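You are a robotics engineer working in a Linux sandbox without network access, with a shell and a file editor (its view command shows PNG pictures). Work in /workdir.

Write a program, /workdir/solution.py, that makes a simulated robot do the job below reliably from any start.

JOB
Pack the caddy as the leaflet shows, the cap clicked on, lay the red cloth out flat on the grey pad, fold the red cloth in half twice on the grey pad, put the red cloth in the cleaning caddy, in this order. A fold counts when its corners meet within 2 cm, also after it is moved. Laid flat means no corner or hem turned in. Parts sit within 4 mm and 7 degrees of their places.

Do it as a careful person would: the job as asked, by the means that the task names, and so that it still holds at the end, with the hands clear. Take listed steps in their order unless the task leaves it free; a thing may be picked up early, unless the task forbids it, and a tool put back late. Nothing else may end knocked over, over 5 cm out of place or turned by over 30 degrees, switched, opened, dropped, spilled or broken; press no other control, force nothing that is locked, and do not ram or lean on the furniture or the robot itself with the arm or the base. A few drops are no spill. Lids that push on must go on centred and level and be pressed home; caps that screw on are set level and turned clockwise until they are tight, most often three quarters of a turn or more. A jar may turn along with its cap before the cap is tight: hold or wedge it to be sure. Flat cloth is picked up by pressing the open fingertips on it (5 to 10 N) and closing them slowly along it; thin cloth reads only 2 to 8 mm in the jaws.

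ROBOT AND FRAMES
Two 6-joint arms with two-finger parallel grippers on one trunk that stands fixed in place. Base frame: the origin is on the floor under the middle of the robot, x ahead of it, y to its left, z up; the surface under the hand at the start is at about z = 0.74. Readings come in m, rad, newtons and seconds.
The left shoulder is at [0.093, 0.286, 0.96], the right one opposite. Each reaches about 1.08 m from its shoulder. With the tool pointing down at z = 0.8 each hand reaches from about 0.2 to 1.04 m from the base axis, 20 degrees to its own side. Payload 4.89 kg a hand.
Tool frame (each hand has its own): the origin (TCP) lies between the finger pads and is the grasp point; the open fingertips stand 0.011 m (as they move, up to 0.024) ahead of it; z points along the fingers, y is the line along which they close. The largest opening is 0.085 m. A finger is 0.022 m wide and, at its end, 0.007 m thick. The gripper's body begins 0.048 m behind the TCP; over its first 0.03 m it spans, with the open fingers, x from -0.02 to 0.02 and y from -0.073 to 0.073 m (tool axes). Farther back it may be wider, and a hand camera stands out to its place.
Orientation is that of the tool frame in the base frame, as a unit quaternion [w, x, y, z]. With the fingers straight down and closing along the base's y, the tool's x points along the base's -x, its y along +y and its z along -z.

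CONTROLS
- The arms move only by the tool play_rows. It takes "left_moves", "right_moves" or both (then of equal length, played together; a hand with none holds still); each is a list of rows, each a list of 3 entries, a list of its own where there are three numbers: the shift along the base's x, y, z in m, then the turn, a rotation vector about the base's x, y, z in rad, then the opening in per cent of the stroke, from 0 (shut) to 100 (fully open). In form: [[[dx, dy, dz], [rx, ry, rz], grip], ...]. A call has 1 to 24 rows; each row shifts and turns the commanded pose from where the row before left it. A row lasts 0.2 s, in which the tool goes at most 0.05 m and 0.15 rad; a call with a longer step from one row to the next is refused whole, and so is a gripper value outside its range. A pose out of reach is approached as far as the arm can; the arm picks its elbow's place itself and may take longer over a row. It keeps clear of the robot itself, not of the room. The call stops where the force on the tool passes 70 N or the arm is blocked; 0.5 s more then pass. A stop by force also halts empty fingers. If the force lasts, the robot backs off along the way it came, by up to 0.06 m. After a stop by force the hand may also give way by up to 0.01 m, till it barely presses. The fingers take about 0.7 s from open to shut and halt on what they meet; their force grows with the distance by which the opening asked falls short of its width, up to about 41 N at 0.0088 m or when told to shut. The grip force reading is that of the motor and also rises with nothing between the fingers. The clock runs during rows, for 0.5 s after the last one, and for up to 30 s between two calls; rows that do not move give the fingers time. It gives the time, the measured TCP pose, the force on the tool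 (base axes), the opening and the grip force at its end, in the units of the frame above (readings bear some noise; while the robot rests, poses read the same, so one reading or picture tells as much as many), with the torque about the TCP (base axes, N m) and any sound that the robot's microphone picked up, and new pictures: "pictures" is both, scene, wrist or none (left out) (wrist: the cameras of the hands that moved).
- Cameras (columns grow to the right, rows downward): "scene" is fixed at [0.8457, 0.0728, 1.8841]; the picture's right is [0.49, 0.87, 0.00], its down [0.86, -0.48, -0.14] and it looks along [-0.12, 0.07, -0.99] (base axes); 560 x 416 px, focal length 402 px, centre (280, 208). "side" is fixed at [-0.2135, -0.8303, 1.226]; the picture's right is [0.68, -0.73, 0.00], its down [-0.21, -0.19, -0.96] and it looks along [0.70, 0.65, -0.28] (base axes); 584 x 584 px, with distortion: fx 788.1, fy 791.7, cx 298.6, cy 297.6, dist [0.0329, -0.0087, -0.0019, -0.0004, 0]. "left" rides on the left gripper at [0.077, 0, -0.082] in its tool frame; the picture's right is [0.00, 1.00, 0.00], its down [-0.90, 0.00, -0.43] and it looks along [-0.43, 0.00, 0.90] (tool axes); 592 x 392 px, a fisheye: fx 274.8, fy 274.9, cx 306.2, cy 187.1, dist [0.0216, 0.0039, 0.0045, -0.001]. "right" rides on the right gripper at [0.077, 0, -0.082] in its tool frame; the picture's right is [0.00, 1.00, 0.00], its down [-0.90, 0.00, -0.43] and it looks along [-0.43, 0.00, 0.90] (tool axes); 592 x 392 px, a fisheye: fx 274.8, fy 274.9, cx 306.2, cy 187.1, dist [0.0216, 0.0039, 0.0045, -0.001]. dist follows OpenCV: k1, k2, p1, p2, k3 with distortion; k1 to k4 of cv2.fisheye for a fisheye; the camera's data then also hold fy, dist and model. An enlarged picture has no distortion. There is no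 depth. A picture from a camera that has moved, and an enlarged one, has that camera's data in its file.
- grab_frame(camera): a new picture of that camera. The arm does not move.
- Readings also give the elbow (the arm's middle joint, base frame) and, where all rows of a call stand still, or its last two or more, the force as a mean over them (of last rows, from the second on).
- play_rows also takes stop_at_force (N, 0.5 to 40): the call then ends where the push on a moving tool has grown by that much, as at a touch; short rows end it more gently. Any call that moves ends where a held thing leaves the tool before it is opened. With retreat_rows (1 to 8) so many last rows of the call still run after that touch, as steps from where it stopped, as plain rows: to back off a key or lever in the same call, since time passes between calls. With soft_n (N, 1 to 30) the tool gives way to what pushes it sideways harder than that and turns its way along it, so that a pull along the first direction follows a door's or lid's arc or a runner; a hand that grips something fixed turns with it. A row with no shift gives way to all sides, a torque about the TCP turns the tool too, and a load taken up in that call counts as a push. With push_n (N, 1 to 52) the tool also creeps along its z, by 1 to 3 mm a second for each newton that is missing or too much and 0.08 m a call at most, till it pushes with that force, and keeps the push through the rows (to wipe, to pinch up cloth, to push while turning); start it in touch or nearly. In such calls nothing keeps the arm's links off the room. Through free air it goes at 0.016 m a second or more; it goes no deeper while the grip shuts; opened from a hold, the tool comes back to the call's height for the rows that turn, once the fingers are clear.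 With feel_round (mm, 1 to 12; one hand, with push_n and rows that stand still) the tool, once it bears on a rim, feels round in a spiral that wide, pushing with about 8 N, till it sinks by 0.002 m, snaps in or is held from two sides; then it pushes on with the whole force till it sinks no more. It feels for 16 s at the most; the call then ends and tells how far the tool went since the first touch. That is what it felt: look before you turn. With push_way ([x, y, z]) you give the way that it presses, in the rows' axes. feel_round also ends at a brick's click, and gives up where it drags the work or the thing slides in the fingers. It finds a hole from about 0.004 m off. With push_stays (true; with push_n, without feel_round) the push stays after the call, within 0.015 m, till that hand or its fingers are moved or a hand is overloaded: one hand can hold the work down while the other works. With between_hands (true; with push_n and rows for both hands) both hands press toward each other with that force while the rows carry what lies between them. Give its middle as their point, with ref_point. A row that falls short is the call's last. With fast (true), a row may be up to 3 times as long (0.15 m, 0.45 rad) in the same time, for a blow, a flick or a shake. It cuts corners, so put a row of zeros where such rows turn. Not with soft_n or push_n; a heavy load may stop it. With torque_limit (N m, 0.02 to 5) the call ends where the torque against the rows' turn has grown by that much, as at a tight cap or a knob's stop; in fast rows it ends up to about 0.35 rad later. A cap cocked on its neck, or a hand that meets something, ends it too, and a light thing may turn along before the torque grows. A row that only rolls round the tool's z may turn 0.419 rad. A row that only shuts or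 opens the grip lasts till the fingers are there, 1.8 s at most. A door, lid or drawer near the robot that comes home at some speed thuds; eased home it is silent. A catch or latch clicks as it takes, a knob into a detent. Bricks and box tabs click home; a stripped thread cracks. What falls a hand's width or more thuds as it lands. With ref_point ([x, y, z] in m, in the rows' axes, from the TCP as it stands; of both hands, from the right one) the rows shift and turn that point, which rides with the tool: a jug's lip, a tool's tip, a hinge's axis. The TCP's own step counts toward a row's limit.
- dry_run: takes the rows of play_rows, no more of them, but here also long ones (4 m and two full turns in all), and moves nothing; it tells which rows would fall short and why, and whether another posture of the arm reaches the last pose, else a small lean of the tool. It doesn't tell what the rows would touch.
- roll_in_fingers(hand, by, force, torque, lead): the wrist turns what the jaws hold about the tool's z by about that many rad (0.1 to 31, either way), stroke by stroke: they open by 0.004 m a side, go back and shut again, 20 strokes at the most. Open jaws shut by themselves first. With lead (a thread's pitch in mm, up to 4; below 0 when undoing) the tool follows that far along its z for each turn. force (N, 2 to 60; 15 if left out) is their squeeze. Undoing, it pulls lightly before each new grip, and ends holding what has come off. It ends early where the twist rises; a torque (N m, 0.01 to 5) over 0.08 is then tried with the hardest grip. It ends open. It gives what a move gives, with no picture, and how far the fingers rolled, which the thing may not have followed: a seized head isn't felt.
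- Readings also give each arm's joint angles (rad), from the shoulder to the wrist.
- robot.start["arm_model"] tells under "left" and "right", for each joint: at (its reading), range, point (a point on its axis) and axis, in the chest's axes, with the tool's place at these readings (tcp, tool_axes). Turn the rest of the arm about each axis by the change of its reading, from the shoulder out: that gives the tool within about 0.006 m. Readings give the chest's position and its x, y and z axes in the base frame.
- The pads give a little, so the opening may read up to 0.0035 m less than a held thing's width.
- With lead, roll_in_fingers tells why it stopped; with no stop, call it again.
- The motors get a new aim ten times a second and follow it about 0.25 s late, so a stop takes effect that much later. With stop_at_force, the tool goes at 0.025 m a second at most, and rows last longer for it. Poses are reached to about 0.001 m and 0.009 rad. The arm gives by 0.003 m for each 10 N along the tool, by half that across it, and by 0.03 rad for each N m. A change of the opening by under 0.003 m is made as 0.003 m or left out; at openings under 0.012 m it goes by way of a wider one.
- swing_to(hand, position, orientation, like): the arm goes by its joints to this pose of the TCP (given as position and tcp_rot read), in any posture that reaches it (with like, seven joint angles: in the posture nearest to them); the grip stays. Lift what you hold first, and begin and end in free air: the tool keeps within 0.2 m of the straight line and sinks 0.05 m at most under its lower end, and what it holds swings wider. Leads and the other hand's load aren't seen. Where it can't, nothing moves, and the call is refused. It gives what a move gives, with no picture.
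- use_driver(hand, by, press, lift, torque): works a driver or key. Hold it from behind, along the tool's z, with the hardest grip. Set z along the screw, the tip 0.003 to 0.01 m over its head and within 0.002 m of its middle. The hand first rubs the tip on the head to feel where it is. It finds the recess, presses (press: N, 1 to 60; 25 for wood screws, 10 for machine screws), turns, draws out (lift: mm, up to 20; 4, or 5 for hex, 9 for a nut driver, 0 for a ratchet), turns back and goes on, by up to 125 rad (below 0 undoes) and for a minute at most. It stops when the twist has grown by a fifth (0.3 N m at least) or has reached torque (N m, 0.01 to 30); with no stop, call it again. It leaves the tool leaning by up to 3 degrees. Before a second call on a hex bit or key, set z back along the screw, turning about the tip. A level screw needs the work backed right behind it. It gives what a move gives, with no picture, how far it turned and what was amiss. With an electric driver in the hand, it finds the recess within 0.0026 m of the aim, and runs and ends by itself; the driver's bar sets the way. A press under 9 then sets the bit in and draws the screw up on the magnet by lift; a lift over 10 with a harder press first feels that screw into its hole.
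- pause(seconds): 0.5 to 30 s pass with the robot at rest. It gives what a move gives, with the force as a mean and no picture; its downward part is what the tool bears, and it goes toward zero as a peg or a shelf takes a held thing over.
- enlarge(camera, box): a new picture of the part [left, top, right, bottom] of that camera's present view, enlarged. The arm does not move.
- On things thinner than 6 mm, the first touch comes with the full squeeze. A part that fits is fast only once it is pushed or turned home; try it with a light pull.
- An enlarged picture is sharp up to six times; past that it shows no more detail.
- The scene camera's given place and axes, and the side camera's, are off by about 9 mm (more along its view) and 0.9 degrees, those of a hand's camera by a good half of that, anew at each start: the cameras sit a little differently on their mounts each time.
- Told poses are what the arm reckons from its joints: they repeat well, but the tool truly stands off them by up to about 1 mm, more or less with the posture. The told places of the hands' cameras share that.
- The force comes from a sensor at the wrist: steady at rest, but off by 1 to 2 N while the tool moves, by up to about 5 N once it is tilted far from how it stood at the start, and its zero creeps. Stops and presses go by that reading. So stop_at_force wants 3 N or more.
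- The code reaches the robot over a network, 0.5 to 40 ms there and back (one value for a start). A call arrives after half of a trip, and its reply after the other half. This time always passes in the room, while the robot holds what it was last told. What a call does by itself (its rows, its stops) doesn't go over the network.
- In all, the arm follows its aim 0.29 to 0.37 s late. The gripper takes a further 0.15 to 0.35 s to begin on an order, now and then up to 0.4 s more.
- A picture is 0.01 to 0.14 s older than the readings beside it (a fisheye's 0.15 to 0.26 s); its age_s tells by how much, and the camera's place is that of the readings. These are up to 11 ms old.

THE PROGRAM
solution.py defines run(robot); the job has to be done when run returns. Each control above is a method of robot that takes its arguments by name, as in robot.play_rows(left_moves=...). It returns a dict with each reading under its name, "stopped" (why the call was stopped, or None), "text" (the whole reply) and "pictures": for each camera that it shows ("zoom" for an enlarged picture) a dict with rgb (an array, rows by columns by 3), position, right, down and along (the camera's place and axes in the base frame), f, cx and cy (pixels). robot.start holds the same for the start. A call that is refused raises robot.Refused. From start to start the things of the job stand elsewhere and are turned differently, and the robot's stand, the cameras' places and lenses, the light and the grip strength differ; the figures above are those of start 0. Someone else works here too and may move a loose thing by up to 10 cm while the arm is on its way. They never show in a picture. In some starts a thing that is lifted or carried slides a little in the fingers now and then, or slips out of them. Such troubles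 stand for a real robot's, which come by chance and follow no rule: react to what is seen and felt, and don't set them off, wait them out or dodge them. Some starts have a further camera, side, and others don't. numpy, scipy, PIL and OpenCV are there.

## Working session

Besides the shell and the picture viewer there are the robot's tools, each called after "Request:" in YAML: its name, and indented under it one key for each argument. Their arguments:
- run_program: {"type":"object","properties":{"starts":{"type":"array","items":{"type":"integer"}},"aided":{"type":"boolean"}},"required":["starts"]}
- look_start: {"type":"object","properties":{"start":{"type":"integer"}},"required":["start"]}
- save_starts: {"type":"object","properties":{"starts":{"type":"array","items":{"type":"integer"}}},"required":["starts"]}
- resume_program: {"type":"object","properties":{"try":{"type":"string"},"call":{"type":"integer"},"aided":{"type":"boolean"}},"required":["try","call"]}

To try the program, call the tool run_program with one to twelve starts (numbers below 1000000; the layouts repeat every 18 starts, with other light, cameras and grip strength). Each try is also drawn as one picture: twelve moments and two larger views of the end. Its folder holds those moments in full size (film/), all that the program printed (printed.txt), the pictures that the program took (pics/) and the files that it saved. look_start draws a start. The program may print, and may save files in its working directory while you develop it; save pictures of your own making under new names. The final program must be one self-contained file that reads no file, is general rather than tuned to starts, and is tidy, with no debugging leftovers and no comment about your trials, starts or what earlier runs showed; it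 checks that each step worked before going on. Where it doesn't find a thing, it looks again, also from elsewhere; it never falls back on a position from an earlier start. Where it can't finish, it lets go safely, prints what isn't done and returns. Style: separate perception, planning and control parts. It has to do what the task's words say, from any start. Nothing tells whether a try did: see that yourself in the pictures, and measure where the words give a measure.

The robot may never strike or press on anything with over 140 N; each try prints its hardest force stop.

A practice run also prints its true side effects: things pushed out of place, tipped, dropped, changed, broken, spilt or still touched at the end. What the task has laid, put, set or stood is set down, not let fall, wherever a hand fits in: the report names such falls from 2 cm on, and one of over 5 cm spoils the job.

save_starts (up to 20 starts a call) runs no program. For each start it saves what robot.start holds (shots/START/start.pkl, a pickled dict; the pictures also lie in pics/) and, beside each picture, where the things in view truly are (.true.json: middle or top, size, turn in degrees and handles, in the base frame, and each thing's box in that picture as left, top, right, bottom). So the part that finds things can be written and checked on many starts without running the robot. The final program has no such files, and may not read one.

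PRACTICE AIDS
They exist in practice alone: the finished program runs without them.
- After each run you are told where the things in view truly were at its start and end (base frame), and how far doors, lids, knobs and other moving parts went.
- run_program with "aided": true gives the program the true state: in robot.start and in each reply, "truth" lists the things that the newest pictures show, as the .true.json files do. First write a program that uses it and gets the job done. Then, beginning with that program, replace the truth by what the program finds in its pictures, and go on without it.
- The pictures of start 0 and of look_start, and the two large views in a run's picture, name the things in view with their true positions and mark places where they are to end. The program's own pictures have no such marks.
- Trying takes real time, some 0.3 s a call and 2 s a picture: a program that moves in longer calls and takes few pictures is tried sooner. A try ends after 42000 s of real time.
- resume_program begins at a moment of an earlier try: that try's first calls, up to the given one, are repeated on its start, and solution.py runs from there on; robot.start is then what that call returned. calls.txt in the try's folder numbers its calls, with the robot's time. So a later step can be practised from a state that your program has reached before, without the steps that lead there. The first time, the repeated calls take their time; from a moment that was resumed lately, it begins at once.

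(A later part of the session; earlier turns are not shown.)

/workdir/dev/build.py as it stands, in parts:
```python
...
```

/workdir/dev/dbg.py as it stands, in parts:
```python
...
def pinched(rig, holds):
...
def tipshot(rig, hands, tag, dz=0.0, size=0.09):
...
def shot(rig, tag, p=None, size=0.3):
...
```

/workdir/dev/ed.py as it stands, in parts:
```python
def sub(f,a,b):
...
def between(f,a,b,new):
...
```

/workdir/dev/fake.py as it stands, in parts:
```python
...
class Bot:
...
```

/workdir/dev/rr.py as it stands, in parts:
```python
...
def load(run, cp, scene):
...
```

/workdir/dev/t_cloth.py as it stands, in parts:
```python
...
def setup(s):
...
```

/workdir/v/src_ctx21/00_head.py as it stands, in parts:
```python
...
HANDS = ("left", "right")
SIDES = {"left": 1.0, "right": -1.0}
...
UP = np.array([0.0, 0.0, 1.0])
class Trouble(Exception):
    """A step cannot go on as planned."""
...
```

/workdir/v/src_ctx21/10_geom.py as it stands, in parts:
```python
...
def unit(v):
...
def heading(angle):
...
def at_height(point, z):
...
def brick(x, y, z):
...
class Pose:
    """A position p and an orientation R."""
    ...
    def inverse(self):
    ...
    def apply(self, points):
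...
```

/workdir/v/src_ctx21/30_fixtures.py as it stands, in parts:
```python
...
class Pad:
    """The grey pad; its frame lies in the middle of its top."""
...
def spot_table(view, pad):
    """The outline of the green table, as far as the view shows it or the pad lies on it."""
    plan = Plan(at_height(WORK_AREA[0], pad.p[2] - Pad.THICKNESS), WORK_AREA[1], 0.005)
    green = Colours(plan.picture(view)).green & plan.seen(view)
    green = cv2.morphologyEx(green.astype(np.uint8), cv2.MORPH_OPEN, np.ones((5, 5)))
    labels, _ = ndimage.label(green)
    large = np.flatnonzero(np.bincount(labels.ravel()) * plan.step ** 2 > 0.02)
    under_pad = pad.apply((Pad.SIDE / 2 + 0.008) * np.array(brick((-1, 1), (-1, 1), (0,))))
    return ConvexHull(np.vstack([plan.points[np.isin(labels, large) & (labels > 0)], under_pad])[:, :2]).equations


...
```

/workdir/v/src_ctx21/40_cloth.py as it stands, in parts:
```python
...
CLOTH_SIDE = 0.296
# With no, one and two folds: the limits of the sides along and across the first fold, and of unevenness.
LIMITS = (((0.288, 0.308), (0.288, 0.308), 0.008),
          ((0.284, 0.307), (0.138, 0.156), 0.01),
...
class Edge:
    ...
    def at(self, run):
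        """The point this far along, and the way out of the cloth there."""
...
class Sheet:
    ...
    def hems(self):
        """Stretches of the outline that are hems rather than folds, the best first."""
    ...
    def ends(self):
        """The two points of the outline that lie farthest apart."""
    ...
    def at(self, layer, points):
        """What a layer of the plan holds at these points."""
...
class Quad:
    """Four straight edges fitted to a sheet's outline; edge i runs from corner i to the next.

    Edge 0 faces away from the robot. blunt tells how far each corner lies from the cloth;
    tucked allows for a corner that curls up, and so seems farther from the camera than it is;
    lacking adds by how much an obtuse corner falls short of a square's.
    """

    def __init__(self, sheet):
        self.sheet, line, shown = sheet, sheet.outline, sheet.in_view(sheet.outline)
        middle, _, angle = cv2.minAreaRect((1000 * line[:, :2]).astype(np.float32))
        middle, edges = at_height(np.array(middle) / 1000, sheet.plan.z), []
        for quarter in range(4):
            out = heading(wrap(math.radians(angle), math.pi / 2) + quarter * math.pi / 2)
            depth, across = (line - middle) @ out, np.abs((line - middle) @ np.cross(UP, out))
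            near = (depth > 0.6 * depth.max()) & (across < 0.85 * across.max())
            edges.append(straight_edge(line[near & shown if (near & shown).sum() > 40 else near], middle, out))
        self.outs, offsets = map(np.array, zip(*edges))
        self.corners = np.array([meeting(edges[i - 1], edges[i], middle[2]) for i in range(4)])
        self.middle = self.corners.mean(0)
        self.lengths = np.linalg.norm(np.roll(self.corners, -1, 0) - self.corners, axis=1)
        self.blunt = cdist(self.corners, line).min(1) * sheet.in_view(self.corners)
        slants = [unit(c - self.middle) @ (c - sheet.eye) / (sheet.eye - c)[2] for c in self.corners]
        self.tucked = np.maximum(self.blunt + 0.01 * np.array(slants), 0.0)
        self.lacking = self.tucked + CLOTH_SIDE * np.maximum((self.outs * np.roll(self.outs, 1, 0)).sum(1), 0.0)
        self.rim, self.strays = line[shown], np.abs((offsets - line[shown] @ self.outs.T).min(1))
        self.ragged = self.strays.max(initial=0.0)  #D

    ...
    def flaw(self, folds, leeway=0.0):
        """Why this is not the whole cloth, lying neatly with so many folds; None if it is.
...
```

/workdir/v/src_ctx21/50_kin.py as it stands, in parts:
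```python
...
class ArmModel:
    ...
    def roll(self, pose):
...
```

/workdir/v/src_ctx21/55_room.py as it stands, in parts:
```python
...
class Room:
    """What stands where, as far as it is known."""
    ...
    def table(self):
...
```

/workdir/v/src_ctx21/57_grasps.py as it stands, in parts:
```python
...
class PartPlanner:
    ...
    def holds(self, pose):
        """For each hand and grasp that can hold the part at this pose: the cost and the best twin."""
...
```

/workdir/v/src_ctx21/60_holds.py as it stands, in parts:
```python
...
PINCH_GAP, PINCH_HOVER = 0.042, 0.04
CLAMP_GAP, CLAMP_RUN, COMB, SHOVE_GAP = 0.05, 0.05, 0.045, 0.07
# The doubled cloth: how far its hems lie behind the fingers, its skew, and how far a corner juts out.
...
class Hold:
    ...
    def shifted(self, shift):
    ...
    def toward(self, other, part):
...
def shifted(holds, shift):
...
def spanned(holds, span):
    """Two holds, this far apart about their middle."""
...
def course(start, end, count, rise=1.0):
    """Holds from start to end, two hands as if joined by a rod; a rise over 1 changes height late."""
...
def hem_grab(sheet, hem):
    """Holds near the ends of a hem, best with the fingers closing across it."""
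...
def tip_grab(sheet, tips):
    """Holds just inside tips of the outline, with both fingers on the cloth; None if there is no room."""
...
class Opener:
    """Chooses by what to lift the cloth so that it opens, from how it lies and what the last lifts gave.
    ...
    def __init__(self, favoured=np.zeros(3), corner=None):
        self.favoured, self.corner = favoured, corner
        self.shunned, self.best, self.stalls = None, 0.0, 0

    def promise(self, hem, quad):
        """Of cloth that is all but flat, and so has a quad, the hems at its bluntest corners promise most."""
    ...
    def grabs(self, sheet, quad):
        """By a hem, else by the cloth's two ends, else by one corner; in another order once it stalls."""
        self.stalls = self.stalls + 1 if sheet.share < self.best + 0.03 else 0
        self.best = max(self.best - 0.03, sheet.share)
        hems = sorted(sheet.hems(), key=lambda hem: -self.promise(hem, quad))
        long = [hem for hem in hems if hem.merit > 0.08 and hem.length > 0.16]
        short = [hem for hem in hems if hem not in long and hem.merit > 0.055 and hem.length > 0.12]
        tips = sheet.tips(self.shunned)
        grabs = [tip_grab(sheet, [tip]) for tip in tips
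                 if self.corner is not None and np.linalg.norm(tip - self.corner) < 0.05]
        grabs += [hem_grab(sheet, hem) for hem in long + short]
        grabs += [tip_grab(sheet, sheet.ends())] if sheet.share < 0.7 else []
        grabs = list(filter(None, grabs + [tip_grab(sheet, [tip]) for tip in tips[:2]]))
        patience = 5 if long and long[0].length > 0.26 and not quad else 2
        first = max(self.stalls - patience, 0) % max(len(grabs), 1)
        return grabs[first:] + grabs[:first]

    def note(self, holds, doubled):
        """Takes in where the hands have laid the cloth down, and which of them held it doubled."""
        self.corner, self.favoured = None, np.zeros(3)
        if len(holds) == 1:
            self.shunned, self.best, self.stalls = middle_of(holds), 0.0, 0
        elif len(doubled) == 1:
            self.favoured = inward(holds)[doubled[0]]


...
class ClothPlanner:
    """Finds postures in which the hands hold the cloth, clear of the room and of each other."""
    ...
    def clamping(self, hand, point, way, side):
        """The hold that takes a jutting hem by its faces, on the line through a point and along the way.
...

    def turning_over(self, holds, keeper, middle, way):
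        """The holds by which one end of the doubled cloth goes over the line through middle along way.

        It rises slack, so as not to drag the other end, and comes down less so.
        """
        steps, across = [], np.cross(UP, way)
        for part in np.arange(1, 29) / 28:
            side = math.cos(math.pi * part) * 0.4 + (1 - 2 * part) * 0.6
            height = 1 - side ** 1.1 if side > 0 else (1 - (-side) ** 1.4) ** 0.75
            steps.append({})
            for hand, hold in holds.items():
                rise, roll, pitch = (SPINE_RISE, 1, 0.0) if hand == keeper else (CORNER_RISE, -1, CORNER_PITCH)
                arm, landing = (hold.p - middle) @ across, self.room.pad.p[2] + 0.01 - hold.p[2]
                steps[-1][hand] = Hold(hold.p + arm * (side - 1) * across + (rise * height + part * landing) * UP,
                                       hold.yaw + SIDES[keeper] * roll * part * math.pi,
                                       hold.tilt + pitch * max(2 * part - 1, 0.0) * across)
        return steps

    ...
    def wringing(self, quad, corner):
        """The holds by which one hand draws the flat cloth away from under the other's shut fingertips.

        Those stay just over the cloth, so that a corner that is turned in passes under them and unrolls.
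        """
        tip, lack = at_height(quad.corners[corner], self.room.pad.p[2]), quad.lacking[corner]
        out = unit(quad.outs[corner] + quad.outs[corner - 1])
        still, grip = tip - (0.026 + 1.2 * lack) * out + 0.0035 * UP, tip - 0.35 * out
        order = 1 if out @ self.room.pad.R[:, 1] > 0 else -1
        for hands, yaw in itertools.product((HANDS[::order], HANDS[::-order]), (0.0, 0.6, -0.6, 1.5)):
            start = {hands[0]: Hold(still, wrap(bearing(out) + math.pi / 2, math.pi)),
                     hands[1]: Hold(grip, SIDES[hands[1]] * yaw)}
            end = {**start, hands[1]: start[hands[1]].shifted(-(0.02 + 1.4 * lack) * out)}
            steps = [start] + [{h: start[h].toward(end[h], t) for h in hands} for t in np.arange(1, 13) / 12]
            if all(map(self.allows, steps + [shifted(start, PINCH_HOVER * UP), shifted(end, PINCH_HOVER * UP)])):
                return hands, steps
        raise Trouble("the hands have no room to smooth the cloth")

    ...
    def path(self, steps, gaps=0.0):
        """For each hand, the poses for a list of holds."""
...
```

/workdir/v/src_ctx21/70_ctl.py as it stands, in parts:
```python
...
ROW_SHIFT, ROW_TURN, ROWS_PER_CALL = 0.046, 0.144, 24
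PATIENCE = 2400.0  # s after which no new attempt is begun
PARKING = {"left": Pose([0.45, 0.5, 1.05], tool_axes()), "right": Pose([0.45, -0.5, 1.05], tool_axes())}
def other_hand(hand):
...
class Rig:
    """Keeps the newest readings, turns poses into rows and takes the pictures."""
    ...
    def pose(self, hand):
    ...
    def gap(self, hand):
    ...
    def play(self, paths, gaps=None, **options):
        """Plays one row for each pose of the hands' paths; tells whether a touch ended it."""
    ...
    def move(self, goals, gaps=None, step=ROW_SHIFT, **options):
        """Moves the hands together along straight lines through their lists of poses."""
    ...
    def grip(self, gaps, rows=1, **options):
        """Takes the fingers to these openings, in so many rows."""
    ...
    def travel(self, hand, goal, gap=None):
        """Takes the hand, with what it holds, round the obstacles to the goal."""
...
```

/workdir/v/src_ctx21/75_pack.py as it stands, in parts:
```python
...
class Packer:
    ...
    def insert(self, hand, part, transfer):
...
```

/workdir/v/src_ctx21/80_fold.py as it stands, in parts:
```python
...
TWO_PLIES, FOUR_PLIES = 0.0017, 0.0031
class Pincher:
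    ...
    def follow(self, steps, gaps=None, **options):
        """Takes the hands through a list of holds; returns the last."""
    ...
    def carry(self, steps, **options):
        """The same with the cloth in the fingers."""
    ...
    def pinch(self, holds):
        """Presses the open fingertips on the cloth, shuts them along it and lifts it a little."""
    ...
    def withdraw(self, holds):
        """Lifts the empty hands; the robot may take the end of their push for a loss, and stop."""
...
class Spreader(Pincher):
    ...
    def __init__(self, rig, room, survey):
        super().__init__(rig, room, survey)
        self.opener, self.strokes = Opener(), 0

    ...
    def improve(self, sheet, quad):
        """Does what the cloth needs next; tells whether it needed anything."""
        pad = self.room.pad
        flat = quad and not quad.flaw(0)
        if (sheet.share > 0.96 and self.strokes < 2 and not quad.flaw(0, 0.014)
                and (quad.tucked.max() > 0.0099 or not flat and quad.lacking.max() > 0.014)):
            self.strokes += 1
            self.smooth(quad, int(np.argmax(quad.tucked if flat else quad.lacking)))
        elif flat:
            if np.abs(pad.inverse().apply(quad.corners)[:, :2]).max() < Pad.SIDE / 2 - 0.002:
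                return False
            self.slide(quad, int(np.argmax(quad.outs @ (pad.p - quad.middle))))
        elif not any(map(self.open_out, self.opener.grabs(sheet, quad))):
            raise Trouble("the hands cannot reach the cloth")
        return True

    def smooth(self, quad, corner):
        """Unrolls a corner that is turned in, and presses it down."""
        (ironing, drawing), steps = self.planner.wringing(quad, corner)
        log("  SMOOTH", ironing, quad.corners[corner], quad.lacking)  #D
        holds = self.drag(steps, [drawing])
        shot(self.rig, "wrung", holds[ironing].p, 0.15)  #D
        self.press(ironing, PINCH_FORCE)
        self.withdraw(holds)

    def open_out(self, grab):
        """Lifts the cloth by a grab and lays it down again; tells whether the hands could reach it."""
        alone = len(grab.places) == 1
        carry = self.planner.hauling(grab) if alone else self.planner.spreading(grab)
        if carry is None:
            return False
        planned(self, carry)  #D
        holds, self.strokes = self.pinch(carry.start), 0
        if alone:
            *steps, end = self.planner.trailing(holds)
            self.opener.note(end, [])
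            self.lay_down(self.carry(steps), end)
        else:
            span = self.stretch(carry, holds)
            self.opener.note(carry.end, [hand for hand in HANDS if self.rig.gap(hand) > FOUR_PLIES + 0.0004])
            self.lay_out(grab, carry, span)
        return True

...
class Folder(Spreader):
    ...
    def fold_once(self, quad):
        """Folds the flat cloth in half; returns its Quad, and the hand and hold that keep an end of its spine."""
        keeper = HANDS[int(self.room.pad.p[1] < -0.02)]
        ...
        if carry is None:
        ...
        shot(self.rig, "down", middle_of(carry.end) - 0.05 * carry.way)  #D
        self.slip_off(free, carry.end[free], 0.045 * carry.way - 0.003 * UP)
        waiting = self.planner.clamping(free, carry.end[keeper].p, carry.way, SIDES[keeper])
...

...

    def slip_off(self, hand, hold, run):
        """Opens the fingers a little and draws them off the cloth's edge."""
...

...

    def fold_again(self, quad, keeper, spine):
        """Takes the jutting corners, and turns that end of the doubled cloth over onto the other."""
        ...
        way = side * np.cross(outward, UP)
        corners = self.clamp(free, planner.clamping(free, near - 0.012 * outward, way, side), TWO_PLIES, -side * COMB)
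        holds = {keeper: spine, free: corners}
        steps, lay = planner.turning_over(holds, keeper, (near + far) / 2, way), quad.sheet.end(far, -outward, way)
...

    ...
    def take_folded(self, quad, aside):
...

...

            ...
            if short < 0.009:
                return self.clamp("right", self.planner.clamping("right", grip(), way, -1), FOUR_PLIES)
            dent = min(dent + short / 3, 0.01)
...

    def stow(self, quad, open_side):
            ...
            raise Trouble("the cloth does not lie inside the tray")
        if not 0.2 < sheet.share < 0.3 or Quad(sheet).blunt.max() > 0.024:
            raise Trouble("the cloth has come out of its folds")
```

```bash
cd /workdir/dev; cat > e21.py <<'E'
from ed import *
sub('30_fixtures.py','''    """The outline of the green table, as far as the view shows it or the pad lies on it."""''',
'''    """The outline of the green table; beside the pad it goes as far both ways as the view shows of one."""''')
sub('30_fixtures.py','''    under_pad = pad.apply((Pad.SIDE / 2 + 0.008) * np.array(brick((-1, 1), (-1, 1), (0,))))
    return ConvexHull(np.vstack([plan.points[np.isin(labels, large) & (labels > 0)], under_pad])[:, :2]).equations
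''','''    shown, half = plan.points[np.isin(labels, large) & (labels > 0)], Pad.SIDE / 2 + 0.008
    reach = np.abs(pad.inverse().apply(shown)[:, 1]).max(initial=half)
    return ConvexHull(np.vstack([shown, pad.apply(brick((-half, half), (-reach, reach), (0,)))])[:, :2]).equations
''')
# cloth measures
sub('40_cloth.py','(((0.288, 0.308), (0.288, 0.308), 0.008),','(((0.286, 0.308), (0.286, 0.308), 0.008),')
sub('40_cloth.py','''seems farther from the camera than it is;
    lacking adds by how much an obtuse corner falls short of a square's.
''','''seems farther from the camera than it is.
''')
sub('40_cloth.py','''        self.lacking = self.tucked + CLOTH_SIDE * np.maximum((self.outs * np.roll(self.outs, 1, 0)).sum(1), 0.0)
''','')
sub('60_holds.py','quad.lacking[corner]','quad.tucked[corner] + 0.003')
# opener
sub('60_holds.py','''        self.shunned, self.best, self.stalls = None, 0.0, 0

''','''        self.shunned, self.spent, self.best, self.stalls = None, 0.0, 0.0, 0

    def fresh(self, hem):
        """Whether this is more than the piece of hem by which the cloth has just been laid."""
        return hem.length > self.spent or hem.at(hem.length / 2)[1][0] > -0.8

''')
sub('60_holds.py','''        """By a hem, else by the cloth's two ends, else by one corner; in another order once it stalls."""''',
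'''        """By a long hem, the cloth's two ends, a short hem or one corner; in another order once it stalls."""''')
sub('60_holds.py','''        hems = sorted(sheet.hems(), key=lambda hem: -self.promise(hem, quad))
''','''        hems = sorted(filter(self.fresh, sheet.hems()), key=lambda hem: -self.promise(hem, quad))
''')
sub('60_holds.py','''        grabs += [hem_grab(sheet, hem) for hem in long + short]
        grabs += [tip_grab(sheet, sheet.ends())] if sheet.share < 0.7 else []
''','''        grabs += [hem_grab(sheet, hem) for hem in long]
        grabs += [tip_grab(sheet, sheet.ends())] if sheet.share < 0.7 else []
        grabs += [hem_grab(sheet, hem) for hem in short]
''')
sub('60_holds.py','''        self.corner, self.favoured = None, np.zeros(3)
        if len(holds) == 1:
''','''        span = np.ptp([hold.p[1] for hold in holds.values()])
        self.corner, self.favoured, self.spent = None, np.zeros(3), span + 0.1 if span < 0.19 else 0.0
        if len(holds) == 1:
''')
sub('80_fold.py','''            self.opener.note(carry.end, [hand for hand in HANDS if self.rig.gap(hand) > FOUR_PLIES + 0.0004])
''','''            doubled = [hand for hand in HANDS if self.rig.gap(hand) > FOUR_PLIES + 0.0004]
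            self.opener.note(spanned(carry.end, span), doubled)
''')
# wringer
sub('80_fold.py','self.opener, self.strokes = Opener(), 0','self.opener, self.smoothed = Opener(), False')
between('80_fold.py','        flat = quad and not quad.flaw(0)\n','            if np.abs(pad.inverse()','''        if sheet.share > 0.96 and not self.smoothed and not quad.flaw(0, 0.012) and quad.tucked.max() > 0.01:
            self.smoothed = True
            self.smooth(quad, int(np.argmax(quad.tucked)))
        elif quad and not quad.flaw(0):
''')
sub('80_fold.py','quad.corners[corner], quad.lacking)','quad.corners[corner], quad.tucked)')
sub('80_fold.py','holds, self.strokes = self.pinch(carry.start), 0','holds, self.smoothed = self.pinch(carry.start), False')
# slip off
sub('80_fold.py','0.045 * carry.way - 0.003 * UP)','0.045 * carry.way - 0.003 * UP, 0.045)')
between('80_fold.py','    def slip_off(','    def fold_again(','''    def slip_off(self, hand, hold, run, gap=0.022):
        """Opens the fingers a little and draws them off the cloth's edge."""
        self.follow([{hand: hold}] * 5, np.minimum(gap, [0.022, 0.022, 0.03, 0.038, 0.046]))
        self.withdraw(self.follow(course({hand: hold}, {hand: hold.shifted(run)}, 6), [gap] * 6))

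    def clamp(self, hand, stages, least):
        """Shuts the level fingers on all plies of a hem that juts out over the table's edge; returns the hold.

        The fingers come in at the first stage and go through the others; each is (rows, hold, opening).
        """
        rig, hold = self.rig, stages[-1][1]
        poses, gaps = self.planner.staged(stages)
        back = -CLAMP_RUN * unit(at_height(poses[0].R[:, 2], 0.0))
        for _ in range(2):
            rig.travel(hand, poses[0].shifted(back), gaps[0])
            rig.move({hand: poses[0]}, step=0.012, stop_at_force=6.0)
            tipshot(rig, [hand], "open", 0.0, 0.12)  #D
            rig.play({hand: poses[1:-1]}, {hand: gaps[1:-1]})
            tipshot(rig, [hand], "combed", 0.0, 0.12)  #D
            rig.move({hand: poses[-1]}, {hand: gaps[-1]})
            rig.grip({hand: 0.0})
            pinched(rig, [hand]); shot(rig, "clamp", hold.p, 0.2)  #D
            if rig.gap(hand) > least:
                return hold
            rig.grip({hand: gaps[0]})
            rig.move({hand: poses[-1].shifted(back)}, step=0.012)
        raise Trouble("the fingers did not catch all plies")

''')
sub('80_fold.py','''        corners = self.clamp(free, planner.clamping(free, near - 0.012 * outward, way, side), TWO_PLIES, -side * COMB)
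''','''        corners = self.clamp(free, planner.combing(free, near - 0.012 * outward, way, side), TWO_PLIES)
''')
sub('80_fold.py','''self.clamp("right", self.planner.clamping("right", grip(), way, -1), FOUR_PLIES)''','''self.clamp("right", self.planner.scooping("right", grip(), way, -1), FOUR_PLIES)''')
sub('60_holds.py','''    def turning_over(''','''    def combing(self, hand, point, way, side):
        """The stages of clamping a drooping corner: the lower finger rises beside it and runs along the table."""
        hold, ahead = self.clamping(hand, point, way, side), self.room.pad.R[:, 0]
        square = self.clamping(hand, hold.p, ahead, side)
        aside = square.shifted(side * COMB * np.cross(ahead, UP))
        return [(0, aside.shifted(-0.031 * UP), CLAMP_GAP), (7, aside.shifted(-0.01 * UP), 0.024),
                (12, square.shifted(-0.006 * UP), 0.024), (4, hold.shifted(-0.007 * UP), 0.014), (1, hold, 0.0)]

    def scooping(self, hand, point, way, side):
        """The stages of clamping a drooping hem: the lower finger draws back as it rises, and straightens it."""
        hold = self.clamping(hand, point, way, side)
        return [(rows, hold.shifted(-back * way - down * UP), gap) for rows, back, down, gap in (
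            (0, 0.0045, 0.031, CLAMP_GAP), (7, 0.009, 0.012, 0.024), (4, 0.001, 0.008, 0.024),
            (3, 0.0, 0.007, 0.014), (1, 0.0, 0.0, 0.0))]

    @staticmethod
    def staged(stages):
        """The poses and openings that lead through these stages."""
        steps = [stages[0][1:]]
        for (_, first, wide), (rows, last, narrow) in zip(stages, stages[1:]):
            steps += [(first.toward(last, t), wide + t * (narrow - wide)) for t in np.arange(1, rows + 1) / rows]
        return [hold.pose(gap) for hold, gap in steps], [gap for _, gap in steps]

    def turning_over(''')
sub('60_holds.py','CLAMP_GAP, CLAMP_RUN, COMB, SHOVE_GAP = 0.05, 0.05, 0.045, 0.07','CLAMP_GAP, CLAMP_RUN, COMB, SHOVE_GAP = 0.05, 0.05, 0.055, 0.07')
sub('80_fold.py','''        if not 0.2 < sheet.share < 0.3 or Quad(sheet).blunt.max() > 0.024:
''','''        if not 0.2 < sheet.share < 0.3 or Quad(sheet).blunt.max() > 0.04:
''')
sub('70_ctl.py','PATIENCE = 2400.0','PATIENCE = 4000.0')
E
python3 e21.py; grep -n "STOWED" -B3 ../runs/049_start76/log.txt | cut -c1-250; cat fake2.py | head -120
```

```text
1059-SHEET 72  area 0.246 true 0.24 [[807, -374, 758], [800, -378, 758], [801, -373, 751], [797, -371, 760]] hems ['151/111', '111/76', '147/57', '114/52'] t1953 real 6517
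1060-  QUAD [[807, -386], [819, -232], [664, -228], [673, -383]] len [154. 155. 156. 134.] blunt [ 4.  4.  7. 25.] ragged 19
1061-  SHOT stowed 0.24 [[807, -374, 758], [800, -378, 758], [801, -373, 751], [797, -371, 760]] 0.777 ['l gap 70.8 gf 0', 'r gap 22.0 gf 0']
1062:STOWED pairs 01 8 12 9 23 10 30 11 02 9 13 8
--
1382-SHEET 98  area 0.230 true 0.23 [[795, -372, 753], [795, -375, 751], [797, -373, 747], [799, -374, 758]] hems ['147/122', '140/72', '84/61', '81/55'] t2552 real 8918
1383-  QUAD [[805, -385], [818, -235], [681, -213], [672, -373]] len [151. 139. 161. 134.] blunt [ 6.  1. 11. 32.] ragged 23
1384-  SHOT stowed 0.23 [[795, -372, 753], [795, -375, 751], [797, -373, 747], [799, -374, 758]] 0.773 ['l gap 70.4 gf 0', 'r gap 22.4 gf 0']
1385:STOWED pairs 01 4 12 5 23 11 30 7 02 6 13 8
"""dry test of folds and stow on the layouts"""
import sys
args=sys.argv[1:]; sys.argv=sys.argv[:1]
from fake import *
import math,traceback
def Q(m,a,b,yaw=0):
    q=t_cloth.Q(m,a,b,yaw); S=s.Sheet.__new__(s.Sheet); c=q.corners; S.outline=np.vstack([np.linspace(c[i],c[(i+1)%4],100) for i in range(4)]); S.depth=lambda p: np.ones(len(p)); S.share=a*b/.296**2; q.blunt=np.zeros(4); q.lacking=np.full(4,0.014); q.tucked=np.zeros(4); q.sheet=S; S.quad=q; S.end=lambda c,o,w: s.Pose(c,s.turn(s.UP*s.bearing(w))); q.flaw=lambda *f:None; return q
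s.Quad=lambda sh:sh.quad; s.tipshot=lambda *a:0; s.inspected=lambda *a:0
for n in map(int,args):
    R,room,T=t_cloth.setup(n); r2=s.Room(); r2.pad=s.Pose(room.pad.p); r2.caddy=s.Pose(room.caddy.p); r2.packed=set(s.PARTS); r2.leaflet=room.leaflet; r2.outline=np.array([[-1,0,room.pad.p[0]-0.19]]); r2.brink=0.19
    bot=Bot(pickle.load(open(f'/workdir/shots/{n}/start.pkl','rb'))); rig=s.Rig(bot,r2); rig.move(s.PARKING); s.Survey(rig,r2).touch_brink(); r2.brink=0.19
    queue=[]
    class Sv:
        track_caddy=staticmethod(lambda b: None)
        cloth_round=staticmethod(lambda *a: queue.pop(0).sheet)
        @staticmethod
        def cloth(): rig.park(); return queue.pop(0).sheet
    f=s.Folder(rig,r2,Sv); f.planner=s.ClothPlanner(rig.arms,r2)
    keeper=s.HANDS[int(r2.pad.p[1]<-0.02)]; sd=s.SIDES[keeper]; t0=bot.r['time_s']
    try:
        flat=Q(r2.pad.p+[0,0,.002],.296,.296)
        for c in range(4):
            try: f.smooth(flat,c)
            except s.Trouble as x: print('  smooth',c,x)
            rig.park()
        for e in range(4):
            try: f.slide(Q(r2.pad.p+[0,0,.002]-0.04*flat.outs[e],.296,.296),e)
            except s.Trouble as x: print('  slide',e,x)
            rig.park()
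        t0=bot.r['time_s']
        way=s.heading(sd*s.SKEW); side=sd*np.cross(s.UP,way); corner=r2.pad.apply([-0.19-s.OVERHANG,sd*0.132,0.002])
        m=corner+0.074*way-0.148*side; half=Q(m,.148,.296,s.bearing(way))
        queue[:]=[half,half,Q(m-0.074*side,.148,.148,s.bearing(way)),Q(s.at_height([r2.pad.p[0]-0.19+0.055,m[1]-0.07*sd],0.746),.14,.148,0.02),Q(r2.caddy.apply(s.Caddy.TRAY_MIDDLE),.148,.148)]
        quad,k,spine=f.fold_once(flat)
        quad=f.fold_again(quad,k,spine)
        f.stow(quad,-sd); rig.park()
        print(n,r2.pad.p.round(3),keeper,'ok %.0f s'%(bot.r['time_s']-t0))
    except s.Trouble as e:
        print(n,r2.pad.p.round(3),keeper,'TROUBLE',e,[(x.name,x.line[:60]) for x in traceback.extract_tb(e.__traceback__)][1:4])
```

```bash
cd /workdir/dev; python3 var.py '{}' 9000; cat var.py; cat v_.py; python3 build.py dbg.py v_.py; time python3 fake2.py 0 1 2 3 4 5 6 7 8 9 10 11 12 13 14 15 16 17 2>&1 | grep -v "^ " | grep -v -E "^(FOLD|STOWED|brink|CHECK)" | tail -30
```

```text
"""var.py 'python dict of start -> variant' [limit]: writes v_.py"""
import sys,pickle,numpy as np
V=eval(sys.argv[1]); K={n:np.round(pickle.load(open(f'/workdir/shots/{n}/start.pkl','rb'))['pictures']['scene']['position'],4).tolist() for n in V}
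open('/workdir/dev/v_.py','w').write('KEYS, VARIANTS, TIME_LIMIT = %r, %r, %s\n'%(K,V,sys.argv[2] if len(sys.argv)>2 else 1300))
KEYS, VARIANTS, TIME_LIMIT = {}, {}, 9000
3412 lines
0 [0.78  0.015 0.744] left ok 113 s
1 [ 0.78  -0.135  0.744] right ok 117 s
2 [ 0.78  -0.035  0.744] right ok 117 s
3 [ 0.78  -0.035  0.744] right ok 117 s
4 [0.78  0.015 0.744] left ok 113 s
5 [ 0.83  -0.085  0.744] right ok 118 s
6 [ 0.83  -0.085  0.744] right ok 118 s
7 [0.78  0.015 0.744] left ok 113 s
8 [ 0.78  -0.035  0.744] right ok 117 s
9 [ 0.78  -0.035  0.744] right ok 117 s
10 [0.78  0.015 0.744] left ok 113 s
11 [0.78  0.065 0.744] left ok 114 s
12 [ 0.78  -0.035  0.744] right ok 117 s
13 [ 0.78  -0.035  0.744] right ok 117 s
14 [0.78  0.065 0.744] left ok 114 s
15 [ 0.78  -0.135  0.744] right ok 117 s
16 [ 0.78  -0.035  0.744] right ok 117 s
17 [ 0.83  -0.035  0.744] right ok 117 s
real	0m48.641s
user	0m47.961s
sys	0m0.325s
```

```bash
cd /workdir/dev; python3 fake2.py 0 5 11 15 2>&1 | grep -E "smooth|slide|TROUBLE| ok" | grep -v SMOOTH; cat > /tmp/c.py <<'E'
import sys; sys.path.insert(0,'/workdir/dev'); sys.argv=sys.argv[:1]
from fake import *
import numpy as np
np.set_printoptions(precision=4,suppress=True,linewidth=200)
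for n in (0,1,5,11):
    R,room,T=t_cloth.setup(n); r2=s.Room(); r2.pad=s.Pose(room.pad.p); r2.caddy=s.Pose(room.caddy.p); r2.packed=set(s.PARTS); r2.leaflet=room.leaflet; r2.brink=0.19
    bot=Bot(pickle.load(open(f'/workdir/shots/{n}/start.pkl','rb'))); rig=s.Rig(bot,r2); P=s.ClothPlanner(rig.arms,r2)
    keeper=s.HANDS[int(r2.pad.p[1]<-0.02)]; sd=s.SIDES[keeper]; way=s.heading(sd*s.SKEW)
    st=P.combing(s.other_hand(keeper),r2.pad.apply([-0.19-s.OVERHANG,sd*0.12,0.002]),way,sd)
    print(n,keeper)
    for r,h,g in st:
        p=h.pose(g); print('  ',r,g,'hold',r2.pad.inverse().apply(h.p)+[0.19,0,0],'z',p.R[:,2],'y',p.R[:,1])
E
python3 /tmp/c.py
```

```text
0 [0.78  0.015 0.744] left ok 113 s
5 [ 0.83  -0.085  0.744] right ok 118 s
11 [0.78  0.065 0.744] left ok 114 s
15 [ 0.78  -0.135  0.744] right ok 117 s
0 left
   0 0.05 hold [-0.002   0.0723 -0.034 ] z [ 1.  0. -0.] y [-0.  0. -1.]
   7 0.024 hold [-0.002   0.0723 -0.013 ] z [ 1.  0. -0.] y [-0.  0. -1.]
   12 0.024 hold [-0.002   0.1273 -0.009 ] z [ 1.  0. -0.] y [-0.  0. -1.]
   4 0.014 hold [-0.0054  0.1273 -0.01  ] z [ 0.9523  0.3051 -0.    ] y [-0. -0. -1.]
   1 0.0 hold [-0.0054  0.1273 -0.003 ] z [ 0.9523  0.3051 -0.    ] y [-0. -0. -1.]
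1 right
   0 0.05 hold [-0.002  -0.0723 -0.034 ] z [ 1.  0. -0.] y [0. 0. 1.]
   7 0.024 hold [-0.002  -0.0723 -0.013 ] z [ 1.  0. -0.] y [0. 0. 1.]
   12 0.024 hold [-0.002  -0.1273 -0.009 ] z [ 1.  0. -0.] y [0. 0. 1.]
   4 0.014 hold [-0.0054 -0.1273 -0.01  ] z [ 0.9523 -0.3051 -0.    ] y [ 0. -0.  1.]
   1 0.0 hold [-0.0054 -0.1273 -0.003 ] z [ 0.9523 -0.3051 -0.    ] y [ 0. -0.  1.]
5 right
   0 0.05 hold [-0.002  -0.0723 -0.034 ] z [ 1.  0. -0.] y [0. 0. 1.]
   7 0.024 hold [-0.002  -0.0723 -0.013 ] z [ 1.  0. -0.] y [0. 0. 1.]
   12 0.024 hold [-0.002  -0.1273 -0.009 ] z [ 1.  0. -0.] y [0. 0. 1.]
   4 0.014 hold [-0.0054 -0.1273 -0.01  ] z [ 0.9523 -0.3051 -0.    ] y [ 0. -0.  1.]
   1 0.0 hold [-0.0054 -0.1273 -0.003 ] z [ 0.9523 -0.3051 -0.    ] y [ 0. -0.  1.]
11 left
   0 0.05 hold [-0.002   0.0723 -0.034 ] z [ 1.  0. -0.] y [-0.  0. -1.]
   7 0.024 hold [-0.002   0.0723 -0.013 ] z [ 1.  0. -0.] y [-0.  0. -1.]
   12 0.024 hold [-0.002   0.1273 -0.009 ] z [ 1.  0. -0.] y [-0.  0. -1.]
   4 0.014 hold [-0.0054  0.1273 -0.01  ] z [ 0.9523  0.3051 -0.    ] y [-0. -0. -1.]
   1 0.0 hold [-0.0054  0.1273 -0.003 ] z [ 0.9523  0.3051 -0.    ] y [-0. -0. -1.]
```

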